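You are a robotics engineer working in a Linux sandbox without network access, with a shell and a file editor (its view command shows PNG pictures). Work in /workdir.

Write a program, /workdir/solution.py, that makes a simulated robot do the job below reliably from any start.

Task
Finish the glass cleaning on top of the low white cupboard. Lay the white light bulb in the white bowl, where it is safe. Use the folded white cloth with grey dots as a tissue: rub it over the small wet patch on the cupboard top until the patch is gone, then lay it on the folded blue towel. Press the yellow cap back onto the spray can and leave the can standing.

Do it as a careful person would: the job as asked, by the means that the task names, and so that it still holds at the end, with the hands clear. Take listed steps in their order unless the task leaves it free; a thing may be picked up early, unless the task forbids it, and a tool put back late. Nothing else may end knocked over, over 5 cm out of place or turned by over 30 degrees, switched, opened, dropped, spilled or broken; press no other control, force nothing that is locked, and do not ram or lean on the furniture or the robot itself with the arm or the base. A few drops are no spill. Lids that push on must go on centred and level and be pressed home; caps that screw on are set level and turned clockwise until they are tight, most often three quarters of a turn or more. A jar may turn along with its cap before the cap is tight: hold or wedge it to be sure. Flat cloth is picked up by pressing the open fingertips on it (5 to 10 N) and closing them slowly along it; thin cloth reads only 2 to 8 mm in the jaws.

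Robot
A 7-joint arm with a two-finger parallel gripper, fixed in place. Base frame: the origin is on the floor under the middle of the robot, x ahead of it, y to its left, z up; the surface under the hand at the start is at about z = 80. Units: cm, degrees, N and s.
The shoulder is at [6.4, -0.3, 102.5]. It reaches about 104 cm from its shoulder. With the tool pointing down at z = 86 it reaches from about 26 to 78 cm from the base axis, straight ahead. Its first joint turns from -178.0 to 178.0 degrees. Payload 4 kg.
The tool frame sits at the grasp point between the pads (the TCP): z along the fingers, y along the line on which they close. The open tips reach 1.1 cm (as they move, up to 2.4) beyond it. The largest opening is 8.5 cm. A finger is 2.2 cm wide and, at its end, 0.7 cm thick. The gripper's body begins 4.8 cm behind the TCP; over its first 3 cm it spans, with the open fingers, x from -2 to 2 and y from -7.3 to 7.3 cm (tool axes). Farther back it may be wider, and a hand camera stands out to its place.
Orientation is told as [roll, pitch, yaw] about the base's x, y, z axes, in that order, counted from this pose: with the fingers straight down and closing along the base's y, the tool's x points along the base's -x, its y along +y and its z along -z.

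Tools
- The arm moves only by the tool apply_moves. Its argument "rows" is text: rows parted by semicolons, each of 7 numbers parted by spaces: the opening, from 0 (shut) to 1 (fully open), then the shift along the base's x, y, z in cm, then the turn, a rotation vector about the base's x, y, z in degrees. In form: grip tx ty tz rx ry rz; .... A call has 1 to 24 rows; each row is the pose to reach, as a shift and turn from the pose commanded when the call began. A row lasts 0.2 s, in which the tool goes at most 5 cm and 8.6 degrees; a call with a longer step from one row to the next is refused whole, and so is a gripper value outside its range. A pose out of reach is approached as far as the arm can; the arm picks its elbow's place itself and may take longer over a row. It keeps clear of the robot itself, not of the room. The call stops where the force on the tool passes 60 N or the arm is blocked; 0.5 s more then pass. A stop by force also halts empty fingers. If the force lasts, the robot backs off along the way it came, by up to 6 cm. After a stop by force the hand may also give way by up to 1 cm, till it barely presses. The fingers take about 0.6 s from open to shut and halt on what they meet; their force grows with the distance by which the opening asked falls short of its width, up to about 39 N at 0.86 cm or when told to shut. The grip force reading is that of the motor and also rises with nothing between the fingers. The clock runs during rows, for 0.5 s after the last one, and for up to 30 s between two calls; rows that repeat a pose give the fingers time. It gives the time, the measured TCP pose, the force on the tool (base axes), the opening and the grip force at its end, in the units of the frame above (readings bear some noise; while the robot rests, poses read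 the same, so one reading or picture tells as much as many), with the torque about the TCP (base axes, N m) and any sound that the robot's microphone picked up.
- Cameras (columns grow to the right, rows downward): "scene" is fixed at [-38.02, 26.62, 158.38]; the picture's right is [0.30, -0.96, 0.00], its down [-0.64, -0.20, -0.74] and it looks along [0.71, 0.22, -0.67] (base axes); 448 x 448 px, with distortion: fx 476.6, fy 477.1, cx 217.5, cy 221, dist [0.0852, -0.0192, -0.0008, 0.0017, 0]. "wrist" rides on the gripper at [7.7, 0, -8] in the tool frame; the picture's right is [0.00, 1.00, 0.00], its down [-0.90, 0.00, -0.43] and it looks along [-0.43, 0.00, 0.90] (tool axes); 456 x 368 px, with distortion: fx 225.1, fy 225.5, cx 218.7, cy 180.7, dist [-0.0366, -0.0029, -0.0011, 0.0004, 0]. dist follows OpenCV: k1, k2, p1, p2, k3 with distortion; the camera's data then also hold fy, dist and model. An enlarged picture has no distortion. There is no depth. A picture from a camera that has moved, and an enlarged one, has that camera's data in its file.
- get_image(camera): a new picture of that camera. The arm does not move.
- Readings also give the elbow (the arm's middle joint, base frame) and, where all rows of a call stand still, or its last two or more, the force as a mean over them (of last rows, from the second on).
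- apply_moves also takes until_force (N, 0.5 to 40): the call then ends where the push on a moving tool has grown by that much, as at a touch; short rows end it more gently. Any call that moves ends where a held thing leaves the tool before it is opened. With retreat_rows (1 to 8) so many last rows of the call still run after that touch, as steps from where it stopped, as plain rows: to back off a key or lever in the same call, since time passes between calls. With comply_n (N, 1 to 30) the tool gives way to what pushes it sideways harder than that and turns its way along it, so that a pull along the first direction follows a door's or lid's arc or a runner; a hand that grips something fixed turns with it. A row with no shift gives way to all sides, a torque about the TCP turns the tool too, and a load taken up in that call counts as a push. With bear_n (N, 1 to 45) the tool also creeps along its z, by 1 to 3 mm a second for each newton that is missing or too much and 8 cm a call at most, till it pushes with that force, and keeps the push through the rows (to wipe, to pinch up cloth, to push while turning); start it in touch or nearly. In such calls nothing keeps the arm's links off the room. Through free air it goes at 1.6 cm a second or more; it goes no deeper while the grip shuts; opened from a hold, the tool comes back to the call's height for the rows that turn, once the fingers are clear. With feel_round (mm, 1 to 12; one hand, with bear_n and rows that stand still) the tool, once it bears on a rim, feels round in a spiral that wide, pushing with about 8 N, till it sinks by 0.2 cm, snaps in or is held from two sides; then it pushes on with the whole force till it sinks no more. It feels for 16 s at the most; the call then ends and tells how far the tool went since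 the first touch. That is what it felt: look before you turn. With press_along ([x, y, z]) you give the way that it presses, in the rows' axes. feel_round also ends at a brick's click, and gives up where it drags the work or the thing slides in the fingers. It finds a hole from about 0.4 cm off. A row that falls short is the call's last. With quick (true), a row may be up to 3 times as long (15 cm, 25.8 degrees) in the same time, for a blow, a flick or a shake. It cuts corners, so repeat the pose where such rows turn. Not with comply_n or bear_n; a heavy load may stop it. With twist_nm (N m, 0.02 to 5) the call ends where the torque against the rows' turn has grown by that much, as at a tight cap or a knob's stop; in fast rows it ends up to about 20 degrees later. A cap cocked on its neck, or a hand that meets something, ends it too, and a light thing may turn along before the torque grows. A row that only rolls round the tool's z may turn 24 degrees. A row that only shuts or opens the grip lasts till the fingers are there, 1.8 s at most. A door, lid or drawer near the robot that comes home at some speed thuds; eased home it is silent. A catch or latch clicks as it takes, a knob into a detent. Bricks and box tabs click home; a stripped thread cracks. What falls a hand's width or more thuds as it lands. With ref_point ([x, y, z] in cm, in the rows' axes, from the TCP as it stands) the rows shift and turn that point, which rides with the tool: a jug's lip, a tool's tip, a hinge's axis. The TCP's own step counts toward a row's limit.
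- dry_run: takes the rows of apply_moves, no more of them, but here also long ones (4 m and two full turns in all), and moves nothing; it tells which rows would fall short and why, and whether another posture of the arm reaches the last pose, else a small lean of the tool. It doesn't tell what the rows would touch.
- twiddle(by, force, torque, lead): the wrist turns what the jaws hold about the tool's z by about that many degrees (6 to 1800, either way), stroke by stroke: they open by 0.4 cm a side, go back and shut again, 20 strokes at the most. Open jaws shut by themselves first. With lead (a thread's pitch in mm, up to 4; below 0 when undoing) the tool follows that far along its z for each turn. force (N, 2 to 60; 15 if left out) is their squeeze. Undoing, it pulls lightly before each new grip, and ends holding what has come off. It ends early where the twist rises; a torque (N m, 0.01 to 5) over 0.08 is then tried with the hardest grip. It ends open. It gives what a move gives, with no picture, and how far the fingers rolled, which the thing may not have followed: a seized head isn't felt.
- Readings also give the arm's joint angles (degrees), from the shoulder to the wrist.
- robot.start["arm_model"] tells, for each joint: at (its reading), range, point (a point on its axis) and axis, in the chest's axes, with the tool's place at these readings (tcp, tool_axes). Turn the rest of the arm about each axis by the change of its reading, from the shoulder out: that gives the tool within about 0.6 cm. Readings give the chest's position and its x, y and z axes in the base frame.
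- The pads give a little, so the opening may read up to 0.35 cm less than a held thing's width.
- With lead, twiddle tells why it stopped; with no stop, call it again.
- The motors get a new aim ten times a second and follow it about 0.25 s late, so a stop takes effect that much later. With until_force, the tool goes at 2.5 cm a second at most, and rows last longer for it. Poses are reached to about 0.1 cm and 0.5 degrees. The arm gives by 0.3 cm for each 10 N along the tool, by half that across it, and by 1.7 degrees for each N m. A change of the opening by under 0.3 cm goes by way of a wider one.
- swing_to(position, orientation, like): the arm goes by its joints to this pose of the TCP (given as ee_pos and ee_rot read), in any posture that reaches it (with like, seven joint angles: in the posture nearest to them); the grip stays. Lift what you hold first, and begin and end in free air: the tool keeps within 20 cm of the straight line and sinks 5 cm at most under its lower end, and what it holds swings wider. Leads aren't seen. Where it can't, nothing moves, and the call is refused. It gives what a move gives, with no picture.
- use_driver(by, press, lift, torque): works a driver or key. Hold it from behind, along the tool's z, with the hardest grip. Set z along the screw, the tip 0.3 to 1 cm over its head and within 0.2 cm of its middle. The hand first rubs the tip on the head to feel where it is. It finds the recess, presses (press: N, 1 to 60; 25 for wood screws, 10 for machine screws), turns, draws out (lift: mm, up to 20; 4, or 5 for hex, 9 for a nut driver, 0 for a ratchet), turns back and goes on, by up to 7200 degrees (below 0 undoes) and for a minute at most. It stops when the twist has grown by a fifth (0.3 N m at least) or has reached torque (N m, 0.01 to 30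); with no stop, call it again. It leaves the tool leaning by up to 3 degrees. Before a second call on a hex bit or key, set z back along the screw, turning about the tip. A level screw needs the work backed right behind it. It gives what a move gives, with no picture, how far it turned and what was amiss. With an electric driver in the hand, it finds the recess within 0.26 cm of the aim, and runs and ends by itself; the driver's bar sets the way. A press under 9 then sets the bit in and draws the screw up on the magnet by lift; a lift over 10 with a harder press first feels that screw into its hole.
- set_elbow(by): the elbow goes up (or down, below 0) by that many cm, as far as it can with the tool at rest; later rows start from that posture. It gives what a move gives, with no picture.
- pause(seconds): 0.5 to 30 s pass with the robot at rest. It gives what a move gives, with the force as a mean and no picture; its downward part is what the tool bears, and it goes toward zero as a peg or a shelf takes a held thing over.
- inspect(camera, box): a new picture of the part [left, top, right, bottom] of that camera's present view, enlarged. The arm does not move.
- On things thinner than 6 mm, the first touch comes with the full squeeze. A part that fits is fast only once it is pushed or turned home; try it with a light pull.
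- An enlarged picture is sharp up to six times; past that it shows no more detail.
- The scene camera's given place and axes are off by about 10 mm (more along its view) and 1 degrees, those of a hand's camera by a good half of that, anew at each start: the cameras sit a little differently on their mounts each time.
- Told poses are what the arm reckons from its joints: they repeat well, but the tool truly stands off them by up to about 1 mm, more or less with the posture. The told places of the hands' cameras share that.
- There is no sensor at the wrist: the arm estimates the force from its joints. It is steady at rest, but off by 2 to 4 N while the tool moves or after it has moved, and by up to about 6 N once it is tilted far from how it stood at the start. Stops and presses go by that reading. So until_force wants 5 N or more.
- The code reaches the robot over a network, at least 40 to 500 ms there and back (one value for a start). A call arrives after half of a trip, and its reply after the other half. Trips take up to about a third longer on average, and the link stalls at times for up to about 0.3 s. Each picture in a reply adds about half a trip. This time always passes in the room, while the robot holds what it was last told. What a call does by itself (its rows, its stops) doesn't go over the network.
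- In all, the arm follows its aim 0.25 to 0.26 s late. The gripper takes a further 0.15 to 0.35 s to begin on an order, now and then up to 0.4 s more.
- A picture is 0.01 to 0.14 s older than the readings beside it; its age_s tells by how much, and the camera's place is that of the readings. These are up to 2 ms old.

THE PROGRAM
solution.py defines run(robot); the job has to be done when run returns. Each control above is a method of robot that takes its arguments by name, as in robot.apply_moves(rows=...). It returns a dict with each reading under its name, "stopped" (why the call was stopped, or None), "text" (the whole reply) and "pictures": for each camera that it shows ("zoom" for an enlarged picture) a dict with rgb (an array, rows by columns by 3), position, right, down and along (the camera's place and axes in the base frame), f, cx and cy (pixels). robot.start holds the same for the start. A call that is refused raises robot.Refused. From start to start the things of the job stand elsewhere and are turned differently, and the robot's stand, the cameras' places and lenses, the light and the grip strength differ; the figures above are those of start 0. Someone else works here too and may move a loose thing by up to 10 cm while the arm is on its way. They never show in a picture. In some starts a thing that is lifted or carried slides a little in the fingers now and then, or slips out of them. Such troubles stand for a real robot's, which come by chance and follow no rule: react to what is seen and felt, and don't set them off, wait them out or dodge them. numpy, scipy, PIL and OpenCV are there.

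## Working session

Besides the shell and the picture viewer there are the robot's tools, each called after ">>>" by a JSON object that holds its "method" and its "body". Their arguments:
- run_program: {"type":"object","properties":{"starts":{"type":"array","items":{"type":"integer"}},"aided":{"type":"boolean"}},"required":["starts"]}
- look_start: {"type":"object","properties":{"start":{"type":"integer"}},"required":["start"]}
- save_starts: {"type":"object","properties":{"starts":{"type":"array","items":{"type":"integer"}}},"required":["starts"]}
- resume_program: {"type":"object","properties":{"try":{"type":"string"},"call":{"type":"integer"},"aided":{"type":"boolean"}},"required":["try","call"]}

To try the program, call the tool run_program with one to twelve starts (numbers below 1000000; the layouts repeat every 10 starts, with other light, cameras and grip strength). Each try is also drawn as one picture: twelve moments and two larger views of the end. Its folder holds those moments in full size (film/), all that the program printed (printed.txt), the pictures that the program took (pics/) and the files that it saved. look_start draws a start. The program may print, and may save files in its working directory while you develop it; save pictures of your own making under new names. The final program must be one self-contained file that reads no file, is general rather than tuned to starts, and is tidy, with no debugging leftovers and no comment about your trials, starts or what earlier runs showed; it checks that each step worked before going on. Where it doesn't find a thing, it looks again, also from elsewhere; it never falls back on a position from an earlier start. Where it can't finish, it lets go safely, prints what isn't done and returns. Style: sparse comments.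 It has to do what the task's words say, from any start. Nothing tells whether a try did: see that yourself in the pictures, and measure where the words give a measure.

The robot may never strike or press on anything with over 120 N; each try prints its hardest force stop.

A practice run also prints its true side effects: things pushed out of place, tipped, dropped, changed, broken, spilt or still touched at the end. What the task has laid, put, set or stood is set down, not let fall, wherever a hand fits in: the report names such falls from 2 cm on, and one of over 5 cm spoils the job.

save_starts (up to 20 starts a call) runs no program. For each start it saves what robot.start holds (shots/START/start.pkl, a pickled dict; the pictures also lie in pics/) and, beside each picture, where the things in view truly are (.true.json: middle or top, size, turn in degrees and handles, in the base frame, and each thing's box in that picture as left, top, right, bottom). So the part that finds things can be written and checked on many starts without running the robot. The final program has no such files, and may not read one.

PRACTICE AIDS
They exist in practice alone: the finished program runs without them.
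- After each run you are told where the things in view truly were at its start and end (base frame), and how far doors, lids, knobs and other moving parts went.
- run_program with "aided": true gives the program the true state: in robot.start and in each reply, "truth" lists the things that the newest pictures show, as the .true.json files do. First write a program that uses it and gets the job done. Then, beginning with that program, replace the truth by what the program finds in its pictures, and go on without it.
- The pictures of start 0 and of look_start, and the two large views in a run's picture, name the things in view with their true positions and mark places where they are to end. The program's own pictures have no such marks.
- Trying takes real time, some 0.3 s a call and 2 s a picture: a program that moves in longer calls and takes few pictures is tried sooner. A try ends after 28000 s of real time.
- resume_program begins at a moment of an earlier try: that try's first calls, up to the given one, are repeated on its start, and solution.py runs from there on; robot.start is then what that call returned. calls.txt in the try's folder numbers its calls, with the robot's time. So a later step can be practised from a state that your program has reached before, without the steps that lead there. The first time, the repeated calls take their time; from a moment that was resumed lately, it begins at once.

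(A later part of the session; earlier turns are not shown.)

```bash
cd /workdir && sed -n 1,420p dev/p4_job.py
```

```text
class Job:
    def __init__(self, robot):
        self.robot = robot
        self.arm = Arm(robot)
        self.world = World(robot.start)
        self.things = self.world.things
        self.mount = np.zeros(6)
        self.held, self.way_back = None, []
        self.missed = set()
        self.wiped = self.snapped = False

    # Moving

    def travel(self, at, rot, step=4.0):
        arm, loaded = self.arm, self.arm.load is not None
        shape = hand_points(max(arm.width, arm.opening * OPEN))
        if loaded:
            shape, step = np.concatenate([shape, arm.load]), 2.5
        for _ in range(3):
            ways = (self.world.route(arm.pose, (at, rot), shape, (self.held,), loaded, room) for room in (2.5, 1.8, 1.0))
            way = next(filter(None, ways), None)
            stopped = way and arm.follow(way[1:], step)
            if arm.reaches(at, rot):
                return
            if stopped:
                raise Failure(stopped)
            if loaded:
                arm.raise_elbow()
            else:
                self.look_out(self.world.outward(at))
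        raise Failure("the arm does not get there")

    def swing(self, at, rot, wrist):
        """Goes by the joints, high above the things, to or near a pose, elbow up and with about these wrist angles."""
        arm, shoulder = self.arm, self.world.shoulder
        if arm.at[2] < HIGH:
            arm.line(at_height(arm.at, HIGH))
        for aside, lift, swivel in itertools.product((0.0, -12.0, -25.0), (0.0, 5.0), (0.0, -25.0)):
            goal = shoulder + turn(UP, aside) @ (at - shoulder) + lift * UP, turn(UP, aside) @ rot
            toward = float(self.world.outward(goal[0] - self.world.hand * goal[1][:, 2]))
            with suppress(self.robot.Refused):
                return arm.swing(*goal, [toward + swivel / 2, 10.0, swivel, 100.0, *wrist])
        raise Failure("the arm cannot swing there")

    def look_out(self, toward):
        """Unwinds the arm, with the wrist camera looking down from high up."""
        rot = leaning(toward, 26.0)
        camera = at_height(self.world.shoulder + 51.0 * heading(toward), TOP_Z + 47.0)
        self.swing(camera - rot @ CAMERA_AT, rot, WRIST_DOWN)

    def choose(self, cost, at, rot, shape, room, skip=(), moves=(((0.0, 0.0, 0.0), 0.0),)):
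        """The cheapest of the poses that is within reach and clear after each move (shift, turn about the vertical)."""
        shifts, turns = np.array([move[0] for move in moves]), turn(UP, np.array([move[1] for move in moves]))
        at, rot = at[:, None] + shifts, turns @ rot[:, None]
        fine = self.world.spare(at, rot).min(1) > 0.6
        for k in np.flatnonzero(fine)[np.argsort(cost[fine], kind="stable")]:
            if self.world.clearance(at[k], rot[k], shape, skip).min() >= room:
                return k
        raise Failure("found no pose that is clear and within reach")

    def pose_above(self, target, height, side=0.0):
        """Has the wrist camera over a point, with the point well clear of the fingers in its picture."""
        back, tilt, swing, extra = grid([4, 8, 12, 17, 23, 30], [20, 28, 36, 44, 52], [0, -20, 20, -40, 40], [0, 4, 9])
        toward = self.world.outward(target) + swing + side
        rot = leaning(toward, tilt)
        at = target + (height + extra)[:, None] * UP - back[:, None] * heading(toward) - rot @ CAMERA_AT
        above_centre = np.degrees(np.arctan2(back, height + extra)) - (tilt - 25.6)
        cost = back + extra + 0.15 * np.abs(swing) + 0.5 * np.abs(above_centre - 10.0)
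        k = self.choose(cost, at, rot, hand_points(OPEN), 3.0)
        return at[k], rot[k]

    def go_above(self, target, height, side=0.0):
        self.arm.opening = 1.0
        if self.arm.wound_up():
            self.look_out(self.world.outward(target))
        self.travel(*self.pose_above(target, height, side))

    def close_in(self, at, rot):
        for _ in range(2):
            self.arm.line(at, rot, 0.5, until_force=8.0)
            if self.arm.reaches(at, rot, 0.4):
                return
        if not self.arm.reaches(at, rot, 0.8):
            raise Failure("the hand met something")

    def lower(self, at, rot):
        """Goes down gently till the held thing touches, or a little past the place where it should."""
        for _ in range(3):
            self.arm.line(at - 1.2 * UP, rot, 0.3, until_force=5.0)
            if self.arm.at[2] < at[2] + 1.5:
                return
        raise Failure(f"something is in the way of the {self.held}")

    def hold(self, name, widths, load, way_back):
        if not widths[0] < self.arm.width < widths[1]:
            raise Failure(f"missed the {name}")
        self.held, self.arm.load, self.way_back = name, load, way_back

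    def let_go(self, width, rows=1):
        self.held = None
        self.arm.grip(width, rows)

    def recover(self):
        """Puts back what the hand holds and takes the open hand away."""
        arm = self.arm
        try:
            if arm.load is not None:
                self.travel(*self.way_back[0])
                arm.follow(self.way_back[1:], 0.5, until_force=6.0)
        except Failure:
            if arm.load is not None:
                self.let_down()
        self.let_go(max(arm.width + 1.4, arm.opening * OPEN))
        if arm.at[2] < TOP_Z + CAN_HEIGHT + 6.0:
            arm.line(arm.at - 5.0 * arm.rot[:, 2] + 2.0 * UP, step=0.5, until_force=12.0)

    def let_down(self):
        self.arm.load = None
        self.arm.line(at_height(self.arm.at, TOP_Z + 2.0), step=0.5, until_force=5.0)

    # Looking

    def view(self):
        view = View(self.robot.get_image(camera="wrist")["pictures"]["wrist"], self.arm)
        view.remount(self.mount)
        return view

    def scan(self, views, wanted=None, anywhere=False):
        """Notes where the views show the things, nearest to the camera first; tells whether the wanted one is seen."""
        arm, found = self.arm, False
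        for view in views:
            view.hide_fingers()
            if arm.load is not None:
                view.hide(arm.at + arm.load @ arm.rot.T)
        for finder in FINDERS:
            name, last = finder.name, self.things.get(finder.name)
            if name == self.held:
                continue
            expected = last and any(view.shows(last.at) for view in views)
            if name == wanted:
                found = self.spot(views, finder, [14.0, None] if anywhere else [14.0])
            elif anywhere and (expected or not last):
                self.spot(views, finder, [1.5, 14.0, None])
            elif expected and name not in ("bulb", "patch"):
                self.spot(views, finder, [1.5, 14.0])
            if name in self.things and name != "patch":
                for view in views:
                    view.hide(hull(name, self.things[name]))
        return found

    def spot(self, views, finder, ranges):
        """Searches ever wider (None: all over) round a thing's last place; in that place less evidence will do."""
        last = self.things.get(finder.name)
        for within in ranges if last else [None]:
            fits = [locate(view, self.world, finder, within and last, within) for view in views]
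            thing, quality = max(fits, key=lambda fit: fit[1])
            if quality > finder.least - 0.12 * bool(last and norm(thing.at - last.at) < 1.5):
                self.things[finder.name] = thing
                return True
        return False

    def look(self, name):
        return self.scan([self.view()], name)

    def survey_views(self, side=0.0):
        spots = self.world.top.place(np.array([22.0, 17.0, 30.0]), np.array([22.0, 52.0, 66.0]))
        views = []
        for spot in spots[::1 if norm(spots[0] - self.arm.at) < norm(spots[-1] - self.arm.at) else -1]:
            self.go_above(spot, 42.0, side)
            views.append(self.view())
        return views

    def find_top(self):
        """Finds the cupboard top, the camera's seat on the hand and the things."""
        world, scene = self.world, self.robot.start["pictures"]["scene"]
        ahead = world.outward(scene["position"] + scene["along"] * (TOP_Z - scene["position"][2]) / scene["along"][2])
        views, middles = [], []
        for side in (15.0, -15.0, 0.0, -35.0, 30.0, -55.0):
            self.look_out(ahead + side)
            views.append(self.view())
            views[-1].hide_fingers()
            top, quality = find_top(views, world.shoulder)
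            middles.append(top.place(TOP_DEPTH / 2, TOP_LENGTH / 2))
            if len(views) > 1 and norm(middles[-1] - middles[-2]) < 3.0 and quality > 0.35:
                break
        else:
            raise Failure("cannot find the cupboard top")
        world.top = top
        views += self.survey_views()
        self.mount = find_mount(views)
        for view in views:
            view.remount(self.mount)
            view.hide_fingers()
        world.top = find_top(views, world.shoulder)[0]
        self.scan(views, anywhere=True)
        for side in (-30.0, 30.0):
            if len(self.things) < len(FINDERS):
                self.survey(side=side)

    def survey(self, wanted=None, side=0.0):
        self.scan(self.survey_views(side), wanted, anywhere=True)

    def find(self, name, height=28.0):
        """Looks at a thing from above where it was last seen, then from elsewhere."""
        for side in (0.0, -35.0, 35.0):
            if side or name not in self.things:
                self.survey(name, side / 2)
            if name in self.things:
                self.go_above(self.things[name].at, height, side)
                if self.look(name):
                    return self.things[name]
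        raise Failure(f"cannot find the {name}")

    def approach(self, name, plan):
        """Goes to the stand-off pose of a plan until the thing is seen to be where the plan had it."""
        def unmoved():
            return norm(self.things[name].at - before.at) < 0.6 and self.things[name].axis @ before.axis > 0.95

        hidden = False
        for _ in range(5):
            before = self.things[name]
            at, rot, back, width = plan()
            if abs(self.arm.width - width) > 0.3:
                self.arm.grip(width)
            self.travel(at + back, rot)
            if not (self.look(name) or hidden):
                self.find(name, 22.0)
                hidden = unmoved()
            elif unmoved():
                return at + self.things[name].at - before.at, rot, back
        raise Failure(f"the {name} is not where it was seen")

    def bring(self, name, stand_off, sighted):
        """Carries the held thing toward another till that is seen in its place, or has been found there twice over."""
        for _ in range(4):
            before = self.things[name]
            self.travel(*stand_off())
            if not sighted() and name not in self.missed:
                self.missed.add(name)
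                break
            if norm(self.things[name].at - before.at) < 1.5:
                return
        raise Failure(f"the {name} is not where it was seen")

    def rests_on(self, name, other, within):
        return (name in self.things and other in self.things
                and norm(flat(self.things[name].at - self.things[other].at)) < within)

    # The bulb

    def plan_bulb_grip(self):
        """Across the globe. In a tight spot the hand opens less, stops short or comes in off centre."""
        bulb, world = self.things["bulb"], self.world
        swing, tilt, spin = grid([0, -15, 15, -30, 30, -50, 50, -75, 75], np.arange(0, 61, 5), np.arange(-120, 121, 10))
        rot = leaning(world.outward(bulb.at) + swing, tilt, spin)
        skew = np.degrees(np.arcsin(np.abs(rot[:, :, 1] @ bulb.axis)))
        cost = 0.02 * skew + 0.05 * np.maximum(skew - 24.0, 0) + 0.0005 * tilt ** 2 + 0.003 * np.abs(spin)
        keep = (skew < 36.0) & (world.spare(bulb.at, rot) > 0.8)
        rot, cost, best = rot[keep], cost[keep], (-np.inf, None)
        for short, (width, aside) in itertools.product((0.2, 0.6), ((OPEN, 0), (7.4, 0), (7.2, -0.35), (7.2, 0.35), (6.6, 0))):
            flaw = 0.5 * short + 0.4 * (OPEN - width) + abs(aside)
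            if best[0] > 2.6 - flaw:
                continue
            at = bulb.at + rot @ [0.0, aside, -short]
            gaps = world.gaps(at, rot, np.concatenate([hand_points(width), hand_points(2 * GLOBE)]), ("bulb",))
            under = gaps.pop("top")
            room = np.min(list(gaps.values()), 0)
            score = np.minimum(room, 2.0) + 3.0 * np.minimum(room - 0.6, 0) + 1.5 * np.minimum(under, 0.7) - cost - flaw
            score[(room < 0.0) | (under < 0.15)] = -np.inf
            for k in np.argsort(-score)[:25]:
                if score[k] <= best[0]:
                    break
                back = -10.0 * rot[k, :, 2]
                way = at[k] + np.array([0.3, 0.6, 1.0])[:, None] * back
                clear = world.clearance(way, rot[[k] * 3], hand_points(width), ("bulb",))
                if (clear > [0.5, 1.0, 1.5]).all() and world.spare(way, rot[k]).min() > 0.6:
                    best = score[k], (at[k], rot[k], back, width)
        if best[1] is None:
            raise Failure("found no way to grip the bulb")
        return best[1]

    def plan_bulb_rest(self, centre, axis):
        """A pose that rests the held bulb in the bowl; its centre and axis are given in the tool frame."""
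        bowl, world = self.things["bowl"], self.world
        swing, tilt, spin = grid(np.arange(-90, 91, 15), np.arange(0, 49, 8), np.arange(-120, 121, 15))
        rot = leaning(world.outward(bowl.at) + swing, tilt, spin)
        slope = np.degrees(np.arcsin((rot @ axis)[:, 2]))
        keep = np.abs(slope - 5.0) < 40.0
        rot, slope = rot[keep], slope[keep]
        at = bowl.at + 1.7 * unit(flat(rot @ axis)) - rot @ centre
        body = at[:, None] + revolved(centre, axis, BULB, 12) @ np.swapaxes(rot, 1, 2) - bowl.at
        at[:, 2] += (np.interp(norm(body[..., :2]), BOWL[:, 1], BOWL[:, 0]) - body[..., 2]).max(1)
        room = world.clearance(at, rot, hand_points(7.2), ("bulb",))
        turning = angle_between(rot, self.arm.rot)
        cost = 0.002 * (slope - 5.0) ** 2 + 0.004 * turning - np.minimum(room, 1.6)
        k = self.choose(cost, at, rot, hand_points(7.2), 0.3, ("bulb",), lifts(0, 5, 10))
        return at[k], rot[k]

    def bulb_stowed(self):
        return self.rests_on("bulb", "bowl", 6.0)

    def stow_bulb(self):
        arm = self.arm
        if "bowl" in self.missed or "bowl" not in self.things:
            self.find("bowl")
        self.find("bulb", 22.0)
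        if self.bulb_stowed():
            return
        at, rot, back = self.approach("bulb", self.plan_bulb_grip)
        arm.line(at + 0.4 * back, rot)
        self.close_in(at, rot)
        arm.grip(2 * GLOBE - 0.9, 3)
        centre, axis = (self.things["bulb"].at - arm.at) @ arm.rot * [1, 0, 1], self.things["bulb"].axis @ arm.rot
        lifted = arm.at + 1.5 * UP + 0.1 * back, rot
        self.hold("bulb", (5.3, 6.2), revolved(centre, axis, BULB), [lifted, arm.pose])
        arm.line(*lifted, 0.7)

        def above_bowl():
            at, rot = self.plan_bulb_rest(centre, axis)
            return at + 9.0 * UP, rot

        self.bring("bowl", above_bowl, lambda: self.look("bowl"))
        at, rot = self.plan_bulb_rest(centre, axis)
        arm.follow([(at + 9.0 * UP, rot), (at + 3.5 * UP, rot)])
        self.lower(at, rot)
        self.let_go(7.2, 2)
        self.things["bulb"] = Thing(arm.at + arm.rot @ centre, arm.rot @ axis)
        arm.line(arm.at + 9.0 * UP)
        self.find("bulb", 22.0)

    # The cloth

    def cloth_room(self, centres, yaws):
        """How far the cloth, lying at each of these places, stays from the other things."""
        outline = rectangle([CLOTH_HALF] * 2, 7)[0] + 1.0 * UP
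        return self.world.clearance(at_height(centres, TOP_Z), turn(UP, yaws), outline, ("cloth", "top", "handles"))

    def press_cloth(self, spot, strokes, step, spin=0.0):
        """Bears on the cloth with both fingertips in line with the first stroke, and makes the strokes."""
        arm, width = self.arm, 5.6
        side, tilt, flip = grid([-90, 90, -60, 60, -120, 120], [0, 12, 24, 36], [0, 180])
        rot = leaning(bearing(strokes[0]) + side - spin / 2, tilt, flip)
        lift = CLOTH_THICK + finger_reach(width) * np.cos(np.radians(tilt)) + 1.1 * np.sin(np.radians(tilt))
        at = spot + lift[:, None] * UP
        cost = tilt + np.abs(np.abs(side) - 90) + 0.05 * angle_between(rot, arm.rot)
        moves = [(4.0 * UP, 0.0), (0.0 * UP, 0.0)] + [(stroke, spin) for stroke in strokes]
        k = self.choose(cost, at, rot, hand_points(width), 1.2, ("cloth",), moves)
        at, rot = at[k], rot[k]
        arm.opening = width / OPEN
        self.travel(at + 3.0 * UP, rot)
        arm.line(at + 0.4 * UP, rot, 1.0)
        pressing = dict(bear_n=9.0, press_along=[0, 0, -1])
        arm.stay(6, **pressing)
        arm.send(*trace([(arm.at + shift, turn(UP, by) @ rot) for shift, by in moves[1:]], step, 4.0), **pressing)
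        arm.line(arm.at + 4.0 * UP)

    def drag_cloth(self, goal, yaw=None):
        """One drag toward a place, round what is in the way. The cloth lags behind the fingers."""
        cloth, top = self.things["cloth"], self.world.top
        now = bearing(cloth.axis)
        spin = 0.0 if yaw is None else askew(yaw - now)
        start, end = (cloth.at, turn(UP, now)), (at_height(goal, cloth.at[2]), turn(UP, now + spin))
        best = None
        for via in [None, *top.place(*grid(np.arange(6.0, 31.0, 3.0), np.arange(38.0, 73.0, 4.0)), cloth.at[2])]:
            way = [start, end] if via is None else [start, (via, start[1]), end]
            at, rot = trace(way, 2.0, 10.0)
            cost = norm(np.diff([pose[0] for pose in way], axis=0)).sum() + 3.0 * len(way)
            cost += 10.0 * np.maximum(1.2 - self.cloth_room(at, bearing(rot[:, :, 0])), 0).sum()
            if (best is None or cost < best[0]) and (via is None or norm(via - cloth.at) > 4.0):
                best = cost, way
        target, spin = best[1][1][0], spin * (len(best[1]) == 2)
        length, along = min(norm(target - cloth.at), 18.0), unit(target - cloth.at)
        stroke = 1.2 * length + 0.3
        behind = min(max(0.1 * stroke, stroke + 5.0 - self.distance_to_edge(cloth.at, along)), 3.5)
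        self.press_cloth(cloth.at - behind * along, [stroke * along], 0.5, 1.3 * spin)
        self.things["cloth"] = Thing(cloth.at + length * along, heading(now + spin))

    def distance_to_edge(self, start, along):
        steps = np.arange(0.0, 100.0, 0.25)
        return steps[np.argmax(self.world.top.margin(start + steps[:, None] * along) < 0)]

    def slide_cloth(self, goal, tolerance):
        for _ in range(6):
            cloth = self.find("cloth")
            if norm(flat(goal - cloth.at)) < tolerance:
                return cloth
            self.drag_cloth(goal)
        raise Failure("the cloth does not follow")

    def uncover(self, spot):
        aside = self.world.top.place(*grid(np.arange(7.0, 30.0, 2.0), np.arange(20.0, 72.0, 2.0)))
        aside = aside[norm(flat(aside - spot)) > 18.0]
        room = self.cloth_room(aside, np.full(len(aside), bearing(self.things["cloth"].axis)))
        cost = norm(aside - spot) + 0.5 * norm(aside - self.edge_spot()[0]) - 5.0 * np.minimum(room, 2.5)
        self.slide_cloth(aside[np.argmin(cost)], 3.0)

    def rub(self, spot):
        """Rubs the cloth to and fro over a spot, where and how it has the most room."""
        top, yaw = self.world.top, bearing(self.things["cloth"].axis)
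        u, v, way = grid(np.arange(-4, 5), np.arange(-4, 5), top.angle + np.array([90, 60, 120, 30, 150, 0]))
        centres, along = spot + np.outer(u, top.axes[0]) + np.outer(v, top.axes[1]), 4.0 * heading(way)
        room = np.min([self.cloth_room(centres + side * along, np.full(len(u), yaw)) for side in (-1, 1)], 0)
        room = np.min([room, top.margin(centres + along) - 4.0, top.margin(centres - along) - 4.0], 0)
        k = np.argmin(np.hypot(u, v) - 3.0 * np.minimum(room, 2.5))
        cloth = self.slide_cloth(centres[k], 2.0)
        self.press_cloth((cloth.at + spot) / 2, [along[k], -along[k]] * 4 + [0.0 * UP], 0.9)

    def still_wet(self, patch):
        """A spot of the patch that is still wet, or None."""
        for side in (0.0, 35.0, -35.0):
            self.go_above(patch.at, 28.0, side)
            view = self.view()
            self.scan([view])
            spot, tint = wettest(view, patch)
            if np.isfinite(tint):
                return spot if tint > 0.02 else None
        raise Failure("the patch is out of sight")
```

```bash
cd /workdir && sed -n '421,$p' dev/p4_job.py; cat dev/p5_run.py dev/spy.py build_dev.sh build_final.sh
```

```text
    def wipe(self):
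        if "patch" not in self.things:
            self.uncover(self.find("cloth").at)
            self.find("patch")
        elif "cloth" not in self.things:
            self.find("cloth")
        spot = patch = self.things["patch"]
        for _ in range(3):
            self.rub(spot.at)
            self.uncover(patch.at)
            spot = self.still_wet(patch)
            if spot is None:
                self.wiped = True
                return

    def edge_spot(self):
        """Where and how the cloth has a corner standing out over the front edge."""
        top = self.world.top
        return top.place(4.6, 67.0), top.angle + 65.0

    def plan_cloth_grip(self, cloth):
        """A nearly level grip along the front edge on the corner that stands out; None if there is none."""
        top, world = self.world.top, self.world
        centre = top.local(cloth.at)
        u, v, swing, tilt = grid(np.arange(-3.6, -1.9, 0.4), centre[1] + np.arange(-9.0, 3.0, 0.75),
                                 [75, 82, 89], [64, 70, 76])
        at, rot = top.place(u, v, TOP_Z + 1.3), leaning(top.angle + swing, tilt, 90.0)
        pad = at[:, None] + grid([-1.1, 1.1], [0.0], [-0.6, 2.2]).T @ np.swapaxes(rot, 1, 2) - cloth.at
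        inside = CLOTH_HALF - np.abs(pad @ np.array([cloth.axis, np.cross(UP, cloth.axis)]).T).max((1, 2))
        sweep = np.concatenate([hand_points(CLOTH_GAP), hand_points(2.0)])
        palm = sweep[sweep[:, 2] < -4.0]
        fine = (inside > 0.3) & (world.gaps(at, rot, palm)["cloth"] > 0.5)
        at, rot, cost = at[fine], rot[fine], (-np.minimum(inside, 1.6) - 0.02 * tilt)[fine]
        cost -= 1.5 * np.minimum(world.gaps(at, rot, sweep)["top"], 1.0) + 0.2 * np.minimum(world.spare(at, rot), 3.0)
        inward = top.axes[0]
        moves = [(10.0 * UP - 5.0 * inward, 24.0), (-7.5 * inward, 15.0), (0.0 * UP, 0.0)]
        with suppress(Failure):
            k = self.choose(cost, at, rot, sweep, 0.6, ("cloth",), moves)
            return [(at[k] + shift, turn(UP, by) @ rot[k]) for shift, by in moves]

    def take_cloth(self):
        """Slides the cloth to the front edge, grips it there and lifts it; returns how it lay from the hand."""
        arm, top = self.arm, self.world.top
        for _ in range(8):
            cloth = self.find("cloth")
            grip = self.plan_cloth_grip(cloth) if top.margin(cloth.at) < 8.0 else None
            if grip:
                break
            self.drag_cloth(*self.edge_spot())
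        else:
            raise Failure("the cloth does not come to the edge")
        arm.opening = CLOTH_GAP / OPEN
        self.swing(at_height(grip[0][0], HIGH), grip[0][1], WRIST_LEVEL)
        arm.follow(grip[:2])
        self.close_in(*grip[2])
        arm.grip(0.0, 3)
        spread = flat(cloth.at - arm.at)
        inward = unit(spread)
        hanging = grid([-2, 4, 10], [-9, -4, 0, 4, 9], [0, -7, -CLOTH_HANG]).T
        rise = [(arm.at + shift, arm.rot) for shift in (5.0 * UP + inward, (CLOTH_HANG + 2.0) * UP + 7.0 * top.axes[0])]
        self.hold("cloth", (1.2, 4.5), hanging @ np.array([inward, np.cross(UP, inward), UP]) @ arm.rot,
                  [(rise[1][0] + 6.0 * top.axes[0], arm.rot), (arm.at + 2.5 * UP + 6.0 * top.axes[0], arm.rot)])
        arm.follow(rise, 1.5)
        return spread

    def plan_drape(self, gripped, spread):
        """The last pose of laying the cloth on the towel, and the way in which the cloth lies from the hand."""
        towel = self.things["towel"]
        swing = np.arange(-90.0, 91.0, 10.0)
        rot, ahead = turn(UP, swing) @ gripped, turn(UP, swing) @ spread
        at = at_height(towel.at, TOP_Z + TOWEL_HEIGHT + 3.5) - ahead
        cost = -np.abs(unit(ahead) @ towel.axis) - 0.1 * np.minimum(self.world.spare(at, rot), 4.0)
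        k = self.choose(cost, at, rot, hand_points(3.6), 1.0, ("cloth", "towel"), lifts(0, DRAPE))
        return at[k], rot[k], unit(ahead[k])

    def cloth_laid(self):
        return self.rests_on("cloth", "towel", 5.0)

    def lay_cloth(self):
        arm = self.arm
        self.find("towel", 32.0)
        if self.cloth_laid():
            return
        spread, gripped = self.take_cloth(), arm.rot

        def above_towel():
            at, rot, ahead = self.plan_drape(gripped, spread)
            return at + DRAPE * UP + 7.0 * ahead, rot

        def sighted():
            view = self.view()
            view.hide_fingers()
            towel, quality = locate(view, self.world, TOWEL_CORNER, self.things["towel"])
            if quality > TOWEL_CORNER.least and norm(towel.at - self.things["towel"].at) > 3.0:
                self.things["towel"] = towel
            return quality > TOWEL_CORNER.least

        self.bring("towel", above_towel, sighted)
        at, rot, ahead = self.plan_drape(gripped, spread)
        arm.follow([(at + 8.0 * UP + 6.5 * ahead, rot), (at + 1.0 * UP, rot)], 1.0)
        self.lower(at, rot)
        arm.line(arm.at + 0.8 * UP)
        self.let_go(3.6)
        self.things["cloth"] = Thing(self.things["towel"].at + TOWEL_HEIGHT * UP, ahead)
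        away = arm.at - 7.0 * unit(ahead + flat(rot[:, 2])) + UP
        arm.follow([(away, rot), (away + 6.0 * UP, rot)])
        self.find("cloth")

    # The cap

    def plan_cap_grip(self):
        """The fingers close on a level line, and lean as far as the arm needs to reach the top of the can."""
        cap, world = self.things["cap"], self.world
        tilts = [tilt for tilt in (12.0, 18.0, 24.0, 30.0, 36.0, 42.0, 48.0) if self.can_seat(leaning(0.0, tilt))]
        for width, lift, room in ((OPEN, 0.3, 1.0), (7.2, 0.3, 0.7), (6.8, 1.0, 0.2)):
            swing, tilt = grid(np.arange(-120, 121, 10), tilts or [30.0])
            rot = leaning(world.outward(cap.at) + swing, tilt)
            at, shape = np.tile(cap.at + lift * UP, (len(rot), 1)), hand_points(width)
            cost = 0.01 * np.abs(swing) + 0.04 * np.abs(tilt - 30.0)
            cost -= np.minimum(world.clearance(at, rot, shape, ("cap", "top")), 2.5)
            with suppress(Failure):
                k = self.choose(cost, at, rot, shape, room, ("cap", "top"), lifts(0, 4, 10))
                return at[k], rot[k], 6.0 * UP - 5.0 * rot[k, :, 2], width
        raise Failure("found no way to grip the cap")

    def can_seat(self, gripped):
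        with suppress(Failure):
            return self.plan_cap_seat(gripped, np.zeros(3))

    def plan_cap_seat(self, gripped, centre):
        """The pose that has the cap on the can, for a cap at this place in the tool, level as it was gripped."""
        can = self.things["can"]
        swing = np.array([0.0, -15, 15, -30, 30, -50, 50])
        rot = turn(UP, self.world.outward(can.at) + swing - bearing(gripped[:, 0])) @ gripped
        at = at_height(can.at, TOP_Z + CAN_SEAT + CAP_HEIGHT / 2) - rot @ centre
        k = self.choose(np.abs(swing), at, rot, hand_points(7.5), 0.7, ("cap", "can"), lifts(0, 5))
        return at[k], rot[k]

    def cap_fitted(self):
        return self.snapped and self.rests_on("cap", "can", 1.5)

    def fit_cap(self):
        arm = self.arm
        if "can" in self.missed or "can" not in self.things:
            self.find("can", 36.0)
        self.find("cap", 22.0)
        at, rot, back = self.approach("cap", self.plan_cap_grip)
        arm.line(at + 0.3 * back, rot)
        self.close_in(at, rot)
        arm.grip(2 * CAP_RADIUS - 1.1, 2)
        gripped, centre = arm.rot, (self.things["cap"].at - arm.at) @ arm.rot * [1, 0, 1]
        lifted = arm.at + 4.0 * UP, gripped
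        self.hold("cap", (5.2, 6.0), revolved(centre, gripped[2], [(-2.6, CAP_RADIUS), (2.6, CAP_RADIUS)]),
                  [lifted, arm.pose])
        arm.line(*lifted, 1.0)

        def before_can():
            at, rot = self.plan_cap_seat(gripped, centre)
            return at + 5.0 * UP - 7.0 * unit(flat(rot[:, 0])), rot

        def sighted():
            view = self.view()
            seen, quality = locate_held_cap(view, arm.at + arm.rot @ centre)
            if quality > 0.5:
                centre[:] = (seen - arm.at) @ arm.rot
            return self.spot([view], VALVE, [14.0]) or self.scan([view], "can")

        self.bring("can", before_can, sighted)
        at, rot = self.plan_cap_seat(gripped, centre)
        arm.follow([(at + 4.5 * UP, rot)])
        arm.line(at + 3.0 * UP, rot, 1.0)
        arm.heard = ""
        arm.line(at - 1.0 * UP, rot, 0.3, until_force=6.0)
        arm.line(arm.at - 2.5 * UP, step=0.15, until_force=15.0)
        self.snapped = "snap" in arm.heard
        if not self.snapped:
            arm.line(at + 4.5 * UP, rot, 1.0)
            raise Failure("the cap did not snap on")
        self.let_go(7.5)
        self.things["cap"] = Thing(arm.at + arm.rot @ centre)
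        arm.line(arm.at + 4.0 * UP - 6.0 * arm.rot[:, 2])
        self.look("cap")

    # The whole

    def attempt(self, step, done, tries=4):
        for _ in range(tries):
            if done():
                return
            try:
                step()
            except (Failure, self.robot.Refused) as trouble:
                print(f"{step.__name__}: {trouble}")
                self.recover()

    def run(self):
        steps = [(self.stow_bulb, self.bulb_stowed, "the bulb is not in the bowl"),
                 (self.wipe, lambda: self.wiped, "the patch is not wiped away"),
                 (self.lay_cloth, self.cloth_laid, "the cloth is not on the towel"),
                 (self.fit_cap, self.cap_fitted, "the cap is not on the can")]
        self.attempt(self.find_top, lambda: self.things)
        for _ in range(2 if self.things else 0):
            for step, done, _ in steps:
                self.attempt(step, done)
            self.survey()
            if all(done() for _, done, _ in steps):
                break
        print("; ".join(f"NOT DONE: {what}" for _, done, what in steps if not done()) or "done")


def run(robot):
    Job(robot).run()


import pickle, time, traceback, os
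NAMES = {'light bulb':'bulb','serving bowl':'bowl','folded cleaning cloth':'cloth','folded hand towel':'towel','furniture polish can':'can','lid':'cap'}
class Spy:
    def __init__(s, robot):
        s.r=robot; s.start=robot.start; s.Refused=robot.Refused; s.log=[]; s.calls=[]; s.tr={}; s.last=robot.start; s.tag=''; s.n=0; s.job=None; s.note(robot.start)
    def note(s, r):
        for t in r.get('truth') or []:
            if t['name'] in NAMES:
                n=NAMES[t['name']]; o=s.tr.get(n)
                if o and norm(np.array(o['centre'])-t['centre'])>0.6 and norm(np.array(o['centre'])-s.last['ee_pos'])>13 and norm(np.array(t['centre'])-s.last['ee_pos'])>13:
                    print('  MOVED',n,o['centre'],o['yaw'],'->',t['centre'],t['yaw'],t['tilt'],'call',s.n,'hand',s.last['ee_pos'])
                s.tr[n]=t
    def __getattr__(s, name):
        def call(**kw):
            try: r=getattr(s.r,name)(**kw); s.n+=1
            except s.Refused as e: print('  refused after call',s.n,name,str(e)[:60],{k:np.round(v).tolist() for k,v in kw.items() if k!='rows'},np.round(s.last['joint angles'])); raise
            if 'ee_pos' in r: s.last=r
            s.note(r)
            s.calls.append(dict(n=s.n,name=name,kw=kw,r={k:v for k,v in r.items() if k!='pictures'},tr=dict(s.tr),where=[f.name for f in traceback.extract_stack()[-9:-1]]))
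            if r.get('heard') or (r['stopped'] and 'as much as was asked' not in r['stopped'] and not('left the tool' in r['stopped'] and r['gripper_width']>5.5 and r['grip_force']<6)) or any('out of reach' in k for k in r): print('  call',s.n,r.get('heard'),(r['stopped'] or '')[:60],r.get('ee_pos'),r.get('gripper_width'),[v for k,v in r.items() if 'out of reach' in k] or '')
            for pic in r['pictures'].values():
                s.log.append(dict(tag='/'.join(f.name for f in traceback.extract_stack()[-5:-2]),pic=pic,n=s.n,pos=np.array(s.last['ee_pos']),ee_rot=s.last['ee_rot'],w=s.last['gripper_width'],tr=dict(s.tr),truth=r.get('truth'),fits=[]))
            return r
        return call
    def save(s):
        j=s.job
        pickle.dump(dict(start=s.start,log=s.log,calls=s.calls,mount=j.mount,top=j.world.top and (j.world.top.corner,j.world.top.angle)),open('log.pkl','wb'))
def true_thing(n,t):
    c=np.array(t['centre'])
    if n=='bulb':
        h=heading(t['yaw']); return Thing(c+2.15*h, h*np.cos(np.radians(14))+UP*np.sin(np.radians(14)))
    if n=='cap': return Thing(c)
    if n in('can','bowl'): return Thing(at_height(c,80))
    return Thing(at_height(c,80 if n=='towel' else c[2]-1),heading(t['yaw']))
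def true_top(tr):
    A=tr['towel']['yaw']+180; b=np.array(tr['bowl']['centre'])
    return Top(b-33.2*heading(A)-15*heading(A+90),A)
SPY=[None]
_locate=locate
def locate(view,world,finder,near=None,within=14.0):
    th,q=_locate(view,world,finder,near,within); s=SPY[0]
    if s:
        for l in s.log[::-1]:
            if l['pic'] is view.picture: l['fits'].append((finder.name,finder.signs.__name__,finder.share,near is not None,th.at,th.axis,q)); break
    return th,q
class Dev(Job):
    def spot(self,views,finder,ranges):
        last=self.things.get(finder.name); ok=Job.spot(self,views,finder,ranges); s=self.robot; n=finder.name
        if ok:
            th=self.things[n]; err=norm(flat(th.at-true_thing(n,s.tr[n]).at)) if n in s.tr else 0
            jump=last is not None and norm(flat(th.at-last.at))>(5 if n=='cloth' else 2.5)
            if err>{'cloth':2.5,'towel':2}.get(n,1.2) or jump: print('  spot',n,'pic',len(s.log)-1,'err %.1f'%err,'at',self.world.top.local(th.at).round(1),'from',last and self.world.top.local(last.at).round(1))
        return ok
    def look(self,name):
        ok=Job.look(self,name)
        if not ok: print('  not seen',name,'pic',len(self.robot.log)-1,[round(float(f[-1]),2) for f in self.robot.log[-1]['fits'] if f[0]==name])
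        return ok
    def attempt(self,step,done,tries=4):
        if done(): return
        t=time.process_time(); Job.attempt(self,step,done,tries); s=self.robot
        print(step.__name__,'ok' if done() else 'FAILED','call',s.n,'pic',len(s.log),'t',s.last['clock'],'cpu %.0f'%(time.process_time()-t))
        if step.__name__=='find_top' and self.things: print('  ',{n:self.world.top.local(t.at)[:2].round(1).tolist() for n,t in self.things.items()})
    def recover(self):
        print('   call',self.robot.n,[f'{f.name}:{f.lineno}' for f in traceback.extract_tb(__import__('sys').exc_info()[2])][1:],self.arm.at,self.arm.width)
        Job.recover(self)
def run(robot):
    SPY[0]=robot=Spy(robot); robot.job=job=Dev(robot)
    try: job.run()
    finally: robot.save()
cat dev/p1_base.py dev/p2a_view.py dev/p2b_mount.py dev/p2c_find.py dev/p3_plan.py dev/p4_job.py dev/spy.py > solution.py
cat dev/p1_base.py dev/p2a_view.py dev/p2b_mount.py dev/p2c_find.py dev/p3_plan.py dev/p4_job.py dev/p5_run.py > solution.py
```

```bash
cd /workdir && cat runs/021_start113/printed.txt | head -60; echo ------; cat runs/021_start117/printed.txt | head -60; echo -----; cat runs/021_start116/printed.txt | head -60
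```

```text
  call 1 None  [-3.73, 37.41, 110.63] 8.5 ["row 1 (row 1: the arm would meet the robot's body; short by 1.4 cm and 0.0 degrees)"]
  refused after call 1 swing_to it found no way there; nothing moved {'position': [-1.0, 47.0, 116.0], 'orientation': [-0.0, 26.0, -81.0], 'like': [99.0, 10.0, 0.0, 100.0, 0.0, 60.0, 0.0]} [ 86.  11. -23.  84.   4.  86.  71.]
  refused after call 1 swing_to it found no way there; nothing moved {'position': [-1.0, 47.0, 116.0], 'orientation': [-0.0, 26.0, -81.0], 'like': [86.0, 10.0, -25.0, 100.0, 0.0, 60.0, 0.0]} [ 86.  11. -23.  84.   4.  86.  71.]
  refused after call 1 swing_to it found no way there; nothing moved {'position': [-1.0, 47.0, 121.0], 'orientation': [-0.0, 26.0, -81.0], 'like': [99.0, 10.0, 0.0, 100.0, 0.0, 60.0, 0.0]} [ 86.  11. -23.  84.   4.  86.  71.]
  refused after call 1 swing_to it found no way there; nothing moved {'position': [-1.0, 47.0, 121.0], 'orientation': [-0.0, 26.0, -81.0], 'like': [86.0, 10.0, -25.0, 100.0, 0.0, 60.0, 0.0]} [ 86.  11. -23.  84.   4.  86.  71.]
find_top ok call 11 pic 5 t 20.3 cpu 11
   {'cap': [33.0, 36.4], 'can': [27.2, 46.1], 'cloth': [13.1, 44.1], 'towel': [12.2, 20.4], 'bulb': [26.0, 63.2], 'bowl': [33.3, 15.2], 'patch': [14.6, 66.2]}
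stow_bulb ok call 28 pic 9 t 71.7 cpu 5
wipe ok call 66 pic 15 t 169.6 cpu 2
  call 85 None stopped in row 14: the held thing left the tool; the command [21.75, 42.3, 102.83] 0.0 
lay_cloth: it slipped out of the fingers
   call 85 ['lay_cloth:1245', 'bring:966', 'travel:751', 'follow:702', 'send:691', 'take:673'] [ 21.75  42.3  102.83] 0.0
  not seen cloth pic 19 [0.26]
  spot cloth pic 22 err 0.0 at [16.4 48.3 80. ] from [ 5.5 62.9 80. ]
  refused after call 110 swing_to it found no way there; nothing moved {'position': [1.0, 47.0, 116.0], 'orientation': [0.0, 26.0, -84.0], 'like': [96.0, 10.0, 0.0, 100.0, 0.0, 60.0, 0.0]} [ 87.  45. -47.  34.  41.  99. 138.]
  refused after call 110 swing_to it found no way there; nothing moved {'position': [1.0, 47.0, 116.0], 'orientation': [0.0, 26.0, -84.0], 'like': [84.0, 10.0, -25.0, 100.0, 0.0, 60.0, 0.0]} [ 87.  45. -47.  34.  41.  99. 138.]
  refused after call 110 swing_to it found no way there; nothing moved {'position': [1.0, 47.0, 121.0], 'orientation': [0.0, 26.0, -84.0], 'like': [96.0, 10.0, 0.0, 100.0, 0.0, 60.0, 0.0]} [ 87.  45. -47.  34.  41.  99. 138.]
  refused after call 110 swing_to it found no way there; nothing moved {'position': [1.0, 47.0, 121.0], 'orientation': [0.0, 26.0, -84.0], 'like': [84.0, 10.0, -25.0, 100.0, 0.0, 60.0, 0.0]} [ 87.  45. -47.  34.  41.  99. 138.]
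  not seen cloth pic 24 [0.49]
  not seen cloth pic 28 [0.46]
  not seen cloth pic 32 [0.42]
lay_cloth: cannot find the cloth
   call 129 ['lay_cloth:1231', 'take_cloth:1192', 'find:941'] [ 5.4  55.97 97.79] 8.5
  not seen cloth pic 34 [0.48]
  not seen cloth pic 38 [0.48]
  not seen cloth pic 42 [0.42]
lay_cloth: cannot find the cloth
   call 151 ['lay_cloth:1231', 'take_cloth:1192', 'find:941'] [ 5.45 55.89 97.84] 8.5
  not seen cloth pic 44 [0.47]
  not seen cloth pic 48 [0.49]
  not seen cloth pic 52 [0.41]
lay_cloth: cannot find the cloth
   call 173 ['lay_cloth:1231', 'take_cloth:1192', 'find:941'] [ 5.44 55.95 97.83] 8.5
lay_cloth FAILED call 175 pic 53 t 440.3 cpu 23
  call 189 snap stopped in row 10: the force on the tool changed by as much  [26.48, 64.63, 99.36] 5.62 
fit_cap ok call 192 pic 57 t 474.2 cpu 1
  not seen cloth pic 61 [0.49]
  not seen cloth pic 65 [0.48]
  not seen cloth pic 69 [0.42]
lay_cloth: cannot find the cloth
   call 218 ['lay_cloth:1231', 'take_cloth:1192', 'find:941'] [ 5.47 55.96 97.81] 8.46
  not seen cloth pic 71 [0.49]
  not seen cloth pic 75 [0.46]
  not seen cloth pic 79 [0.43]
lay_cloth: cannot find the cloth
   call 240 ['lay_cloth:1231', 'take_cloth:1192', 'find:941'] [ 5.36 56.01 97.8 ] 8.46
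  not seen cloth pic 81 [0.47]
  not seen cloth pic 85 [0.46]
  not seen cloth pic 89 [0.42]
lay_cloth: cannot find the cloth
   call 262 ['lay_cloth:1231', 'take_cloth:1192', 'find:941'] [ 5.55 55.85 97.91] 8.46
  not seen cloth pic 91 [0.48]
  not seen cloth pic 95 [0.46]
  not seen cloth pic 99 [0.43]
lay_cloth: cannot find the cloth
   call 284 ['lay_cloth:1231', 'take_cloth:1192', 'find:941'] [ 5.49 55.98 97.91] 8.46
lay_cloth FAILED call 286 pic 100 t 669.7 cpu 26
NOT DONE: the cloth is not on the towel
------
  refused after call 0 swing_to it found no way there; nothing moved {'position': [3.0, 47.0, 116.0], 'orientation': [-0.0, 26.0, -85.0], 'like': [95.0, 10.0, 0.0, 100.0, 0.0, 60.0, 0.0]} [ 51.  20.   6.  64.  -2.  96. 134.]
  refused after call 0 swing_to it found no way there; nothing moved {'position': [3.0, 47.0, 116.0], 'orientation': [-0.0, 26.0, -85.0], 'like': [82.0, 10.0, -25.0, 100.0, 0.0, 60.0, 0.0]} [ 51.  20.   6.  64.  -2.  96. 134.]
  refused after call 0 swing_to it found no way there; nothing moved {'position': [3.0, 47.0, 121.0], 'orientation': [-0.0, 26.0, -85.0], 'like': [95.0, 10.0, 0.0, 100.0, 0.0, 60.0, 0.0]} [ 51.  20.   6.  64.  -2.  96. 134.]
  refused after call 0 swing_to it found no way there; nothing moved {'position': [3.0, 47.0, 121.0], 'orientation': [-0.0, 26.0, -85.0], 'like': [82.0, 10.0, -25.0, 100.0, 0.0, 60.0, 0.0]} [ 51.  20.   6.  64.  -2.  96. 134.]
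find_top ok call 10 pic 5 t 18.7 cpu 12
   {'cap': [33.0, 36.5], 'can': [35.7, 46.4], 'cloth': [16.5, 44.0], 'towel': [12.2, 20.7], 'bulb': [38.4, 58.8], 'bowl': [33.3, 15.3], 'patch': [14.8, 66.1]}
stow_bulb ok call 28 pic 9 t 68.5 cpu 7
wipe ok call 80 pic 17 t 178.7 cpu 3
  spot cloth pic 19 err 0.0 at [ 9.1 60.4 80. ] from [ 5.  65.8 80. ]
lay_cloth: missed the cloth
   call 104 ['lay_cloth:1231', 'take_cloth:1208', 'hold:825'] [-4.15 51.63 81.32] 0.0
  call 117 None stopped in row 4: the held thing left the tool; the commande [-3.69, 51.5, 81.42] 0.0 
lay_cloth: missed the cloth
   call 118 ['lay_cloth:1231', 'take_cloth:1208', 'hold:825'] [-3.71 51.49 81.37] 0.0
lay_cloth: missed the cloth
   call 131 ['lay_cloth:1231', 'take_cloth:1208', 'hold:825'] [-3.91 51.5  81.37] 0.0
lay_cloth: missed the cloth
   call 144 ['lay_cloth:1231', 'take_cloth:1208', 'hold:825'] [-4.21 51.82 81.31] 0.0
lay_cloth FAILED call 146 pic 27 t 378.8 cpu 5
  call 162 snap stopped in row 14: the force on the tool changed by as much  [35.47, 67.28, 99.31] 5.64 
fit_cap ok call 165 pic 31 t 417.5 cpu 1
lay_cloth: missed the cloth
   call 180 ['lay_cloth:1231', 'take_cloth:1208', 'hold:825'] [-4.44 51.96 81.37] 0.0
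lay_cloth: missed the cloth
   call 193 ['lay_cloth:1231', 'take_cloth:1208', 'hold:825'] [-4.53 52.05 81.33] 0.0
lay_cloth: missed the cloth
   call 206 ['lay_cloth:1231', 'take_cloth:1208', 'hold:825'] [-4.74 52.25 81.4 ] 0.0
lay_cloth: missed the cloth
   call 219 ['lay_cloth:1231', 'take_cloth:1208', 'hold:825'] [-4.32 51.8  81.32] 0.0
lay_cloth FAILED call 221 pic 42 t 590.4 cpu 5
NOT DONE: the cloth is not on the towel
-----
  refused after call 0 swing_to it found no way there; nothing moved {'position': [1.0, 47.0, 116.0], 'orientation': [-0.0, 26.0, -84.0], 'like': [96.0, 10.0, 0.0, 100.0, 0.0, 60.0, 0.0]} [ 51.   3.  -0.  87.   0.  90. 129.]
  refused after call 0 swing_to it found no way there; nothing moved {'position': [1.0, 47.0, 116.0], 'orientation': [-0.0, 26.0, -84.0], 'like': [84.0, 10.0, -25.0, 100.0, 0.0, 60.0, 0.0]} [ 51.   3.  -0.  87.   0.  90. 129.]
  refused after call 0 swing_to it found no way there; nothing moved {'position': [1.0, 47.0, 121.0], 'orientation': [-0.0, 26.0, -84.0], 'like': [96.0, 10.0, 0.0, 100.0, 0.0, 60.0, 0.0]} [ 51.   3.  -0.  87.   0.  90. 129.]
  refused after call 0 swing_to it found no way there; nothing moved {'position': [1.0, 47.0, 121.0], 'orientation': [-0.0, 26.0, -84.0], 'like': [84.0, 10.0, -25.0, 100.0, 0.0, 60.0, 0.0]} [ 51.   3.  -0.  87.   0.  90. 129.]
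find_top ok call 10 pic 5 t 21.1 cpu 12
   {'cap': [32.9, 36.5], 'can': [35.2, 54.1], 'cloth': [15.6, 45.6], 'towel': [12.2, 21.1], 'bulb': [32.0, 68.6], 'bowl': [33.3, 15.4], 'patch': [14.6, 66.1]}
stow_bulb ok call 27 pic 9 t 65.7 cpu 4
  spot cloth pic 10 err 0.0 at [15.  58.3 80. ] from [14.8 63.6 80. ]
wipe ok call 80 pic 17 t 185.3 cpu 3
lay_cloth ok call 117 pic 23 t 285.8 cpu 3
  call 126 None stopped in row 7: the held thing left the tool; the commande [33.35, 61.99, 95.53] 4.64 
fit_cap: it slipped out of the fingers
   call 126 ['fit_cap:1315', 'bring:966', 'travel:751', 'follow:702', 'send:691', 'take:673'] [33.35 61.99 95.53] 4.64
  spot cap pic 25 err 0.0 at [37.4 42.1 82.6] from [32.9 36.4 82.6]
fit_cap: missed the cap
   call 135 ['fit_cap:1300', 'hold:825'] [40.07 65.18 82.98] 7.31
fit_cap: missed the cap
   call 144 ['fit_cap:1300', 'hold:825'] [40.26 65.49 82.97] 7.28
fit_cap: missed the cap
   call 153 ['fit_cap:1300', 'hold:825'] [40.04 65.49 82.96] 7.25
fit_cap FAILED call 155 pic 31 t 352.3 cpu 1
fit_cap: missed the cap
   call 168 ['fit_cap:1300', 'hold:825'] [39.82 65.64 82.99] 7.48
fit_cap: missed the cap
   call 177 ['fit_cap:1300', 'hold:825'] [39.51 65.69 82.9 ] 7.48
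fit_cap: missed the cap
   call 186 ['fit_cap:1300', 'hold:825'] [39.51 65.79 82.92] 7.48
fit_cap: missed the cap
   call 195 ['fit_cap:1300', 'hold:825'] [39.64 65.99 82.98] 7.48
fit_cap FAILED call 197 pic 42 t 424.5 cpu 1
NOT DONE: the cap is not on the can
```

```bash
cd /workdir && cat tmp/lib.py tmp/calls.py tmp/fits.py tmp/ed.py; ls runs | tail -30
```

```text
import pickle,sys,glob,time,os,json
from types import SimpleNamespace as NS
sys.path.insert(0,'/workdir/tmp'); from mont import mont
for f in ['p1_base','p2a_view','p2b_mount','p2c_find','p3_plan','p4_job']: exec(open(f'/workdir/dev/{f}.py').read())
np.set_printoptions(linewidth=200,suppress=True,precision=2)
_s=open('/workdir/dev/spy.py').read(); exec(_s[_s.index('def true_thing'):_s.index('SPY=')])
def arm_of(l): return NS(pose=(np.array(l['pos']),Rotation.from_euler('xyz',l['ee_rot'],degrees=True).as_matrix()@TOOL_DOWN),width=l['w'])
def load(run):
    D=pickle.load(open(glob.glob(f'/workdir/runs/{run}*/log.pkl')[0],'rb')); W=World(D['start']); W.top=Top(*D['top']); D['W']=W
    for l in D['log']: l['things']={n:true_thing(n,t) for n,t in l['tr'].items()}
    return D
def view_of(D,i,fingers=True):
    l=D['log'][i]; v=View(l['pic'],arm_of(l)); v.remount(D['mount'])
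    if fingers: v.hide_fingers()
    return v
def bgr(v,gain=1.3): return np.clip(v.picture['rgb'][:,:,::-1]*gain,0,255).astype(np.uint8).copy()
def dots(im,v,p,col=(0,0,255),S=1):
    for x,y in v.pixels(np.reshape(p,(-1,3))): cv2.circle(im,(int(round(((x+.5)*S-.5)*16)),int(round(((y+.5)*S-.5)*16))),14,col,-1,cv2.LINE_AA,4)
import sys,pickle,numpy as np
D=pickle.load(open(f'/workdir/runs/{sys.argv[1]}/log.pkl','rb')); a,b=int(sys.argv[2]),int(sys.argv[3]); things=sys.argv[4:]
skip=('stopped', 'text', 'clock', 'ee_pos', 'ee_rot', 'wrist_force', 'moment', 'gripper_width', 'grip_force', 'joint angles', 'elbow', 'chest position', 'chest axes', 'truth', 'pictures', 'arm_model',"joints allow a turn about the tool's z of",'mean force')
for c in D['calls']:
    if a<=c['n']<=b:
        r=c['r']; kw=dict(c['kw']); rows=kw.pop('rows','').split(';')
        t=' '.join(f"{n}:{c['tr'][n]['centre']},{c['tr'][n]['yaw']:.0f},{c['tr'][n]['tilt']}" for n in things if n in c['tr'])
        if 'ee_pos' not in r: print(c['n'],c['name'],t); continue
        print(c['n'],r['clock'],len(rows),[round(float(x),1) for x in rows[-1].split()],kw or '',r['ee_pos'],'F',r['wrist_force'],'w',r['gripper_width'],r['grip_force'],'' if things else ('q',[round(x) for x in r['joint angles']]),(r['stopped'] or '')[:45],{k:str(v)[:150] for k,v in r.items() if k not in skip and not k.startswith('stopped')} or '',t)
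# usage: fits.py out cols run:i,j ...
exec(open('/workdir/tmp/lib.py').read())
ims=[]; LEAST={(f.signs.__name__,f.share):f.least for f in FINDERS+[VALVE,TOWEL_CORNER]}
for a in sys.argv[3:]:
    run,_,idx=a.partition(':'); D=load(run)
    for i in ([j for x in idx.split(',') for j in (range(int(x.split('-')[0]),int(x.split('-')[-1])+1))] if idx else range(len(D['log']))):
        l=D['log'][i]; v=view_of(D,i); im=bgr(v); y=30
        cv2.putText(im,f"{run.split('start')[-1]}:{i} c{l['n']} {l['tag']}",(5,14),0,0.45,(0,0,255),1)
        for n,sg,share,near,at,axis,q in l['fits']:
            least=LEAST.get((sg,share),0.5)
            if q>least-0.15:
                dots(im,v,hull(n,Thing(at,axis)) if n!='patch' else at+2*ring(12),(0,200,0) if q>least else (0,0,255))
            cv2.putText(im,f"{sg[:-6]} {q:.2f}",(5,y),0,0.4,(0,160,0) if q>least else (0,0,255),1); y+=13
        ims.append(im)
cv2.imwrite(sys.argv[1],mont(ims,int(sys.argv[2])))
def sub(path, old, new):
    path='/workdir/dev/'+path+'.py'; s=open(path).read()
    assert s.count(old)==1, (path, old, s.count(old))
    open(path,'w').write(s.replace(old,new))
def between(path, a, b, new):
    path='/workdir/dev/'+path+'.py'; s=open(path).read()
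    assert s.count(a)==1, (path, a, s.count(a))
    i=s.index(a); j=s.index(b,i+1) if b else len(s)
    open(path,'w').write(s[:i]+new+s[j:])
017_start44
017_start45
017_start46
017_start47
017_start48
017_start49
018_start50
018_start53
019_start101
019_start102
019_start104
019_start105
019_start106
019_start107
020_start102
020_start104
020_start107
020_start45
021_start110
021_start111
021_start112
021_start113
021_start114
021_start115
021_start116
021_start117
021_start118
021_start119
021_start127
021_start129
```

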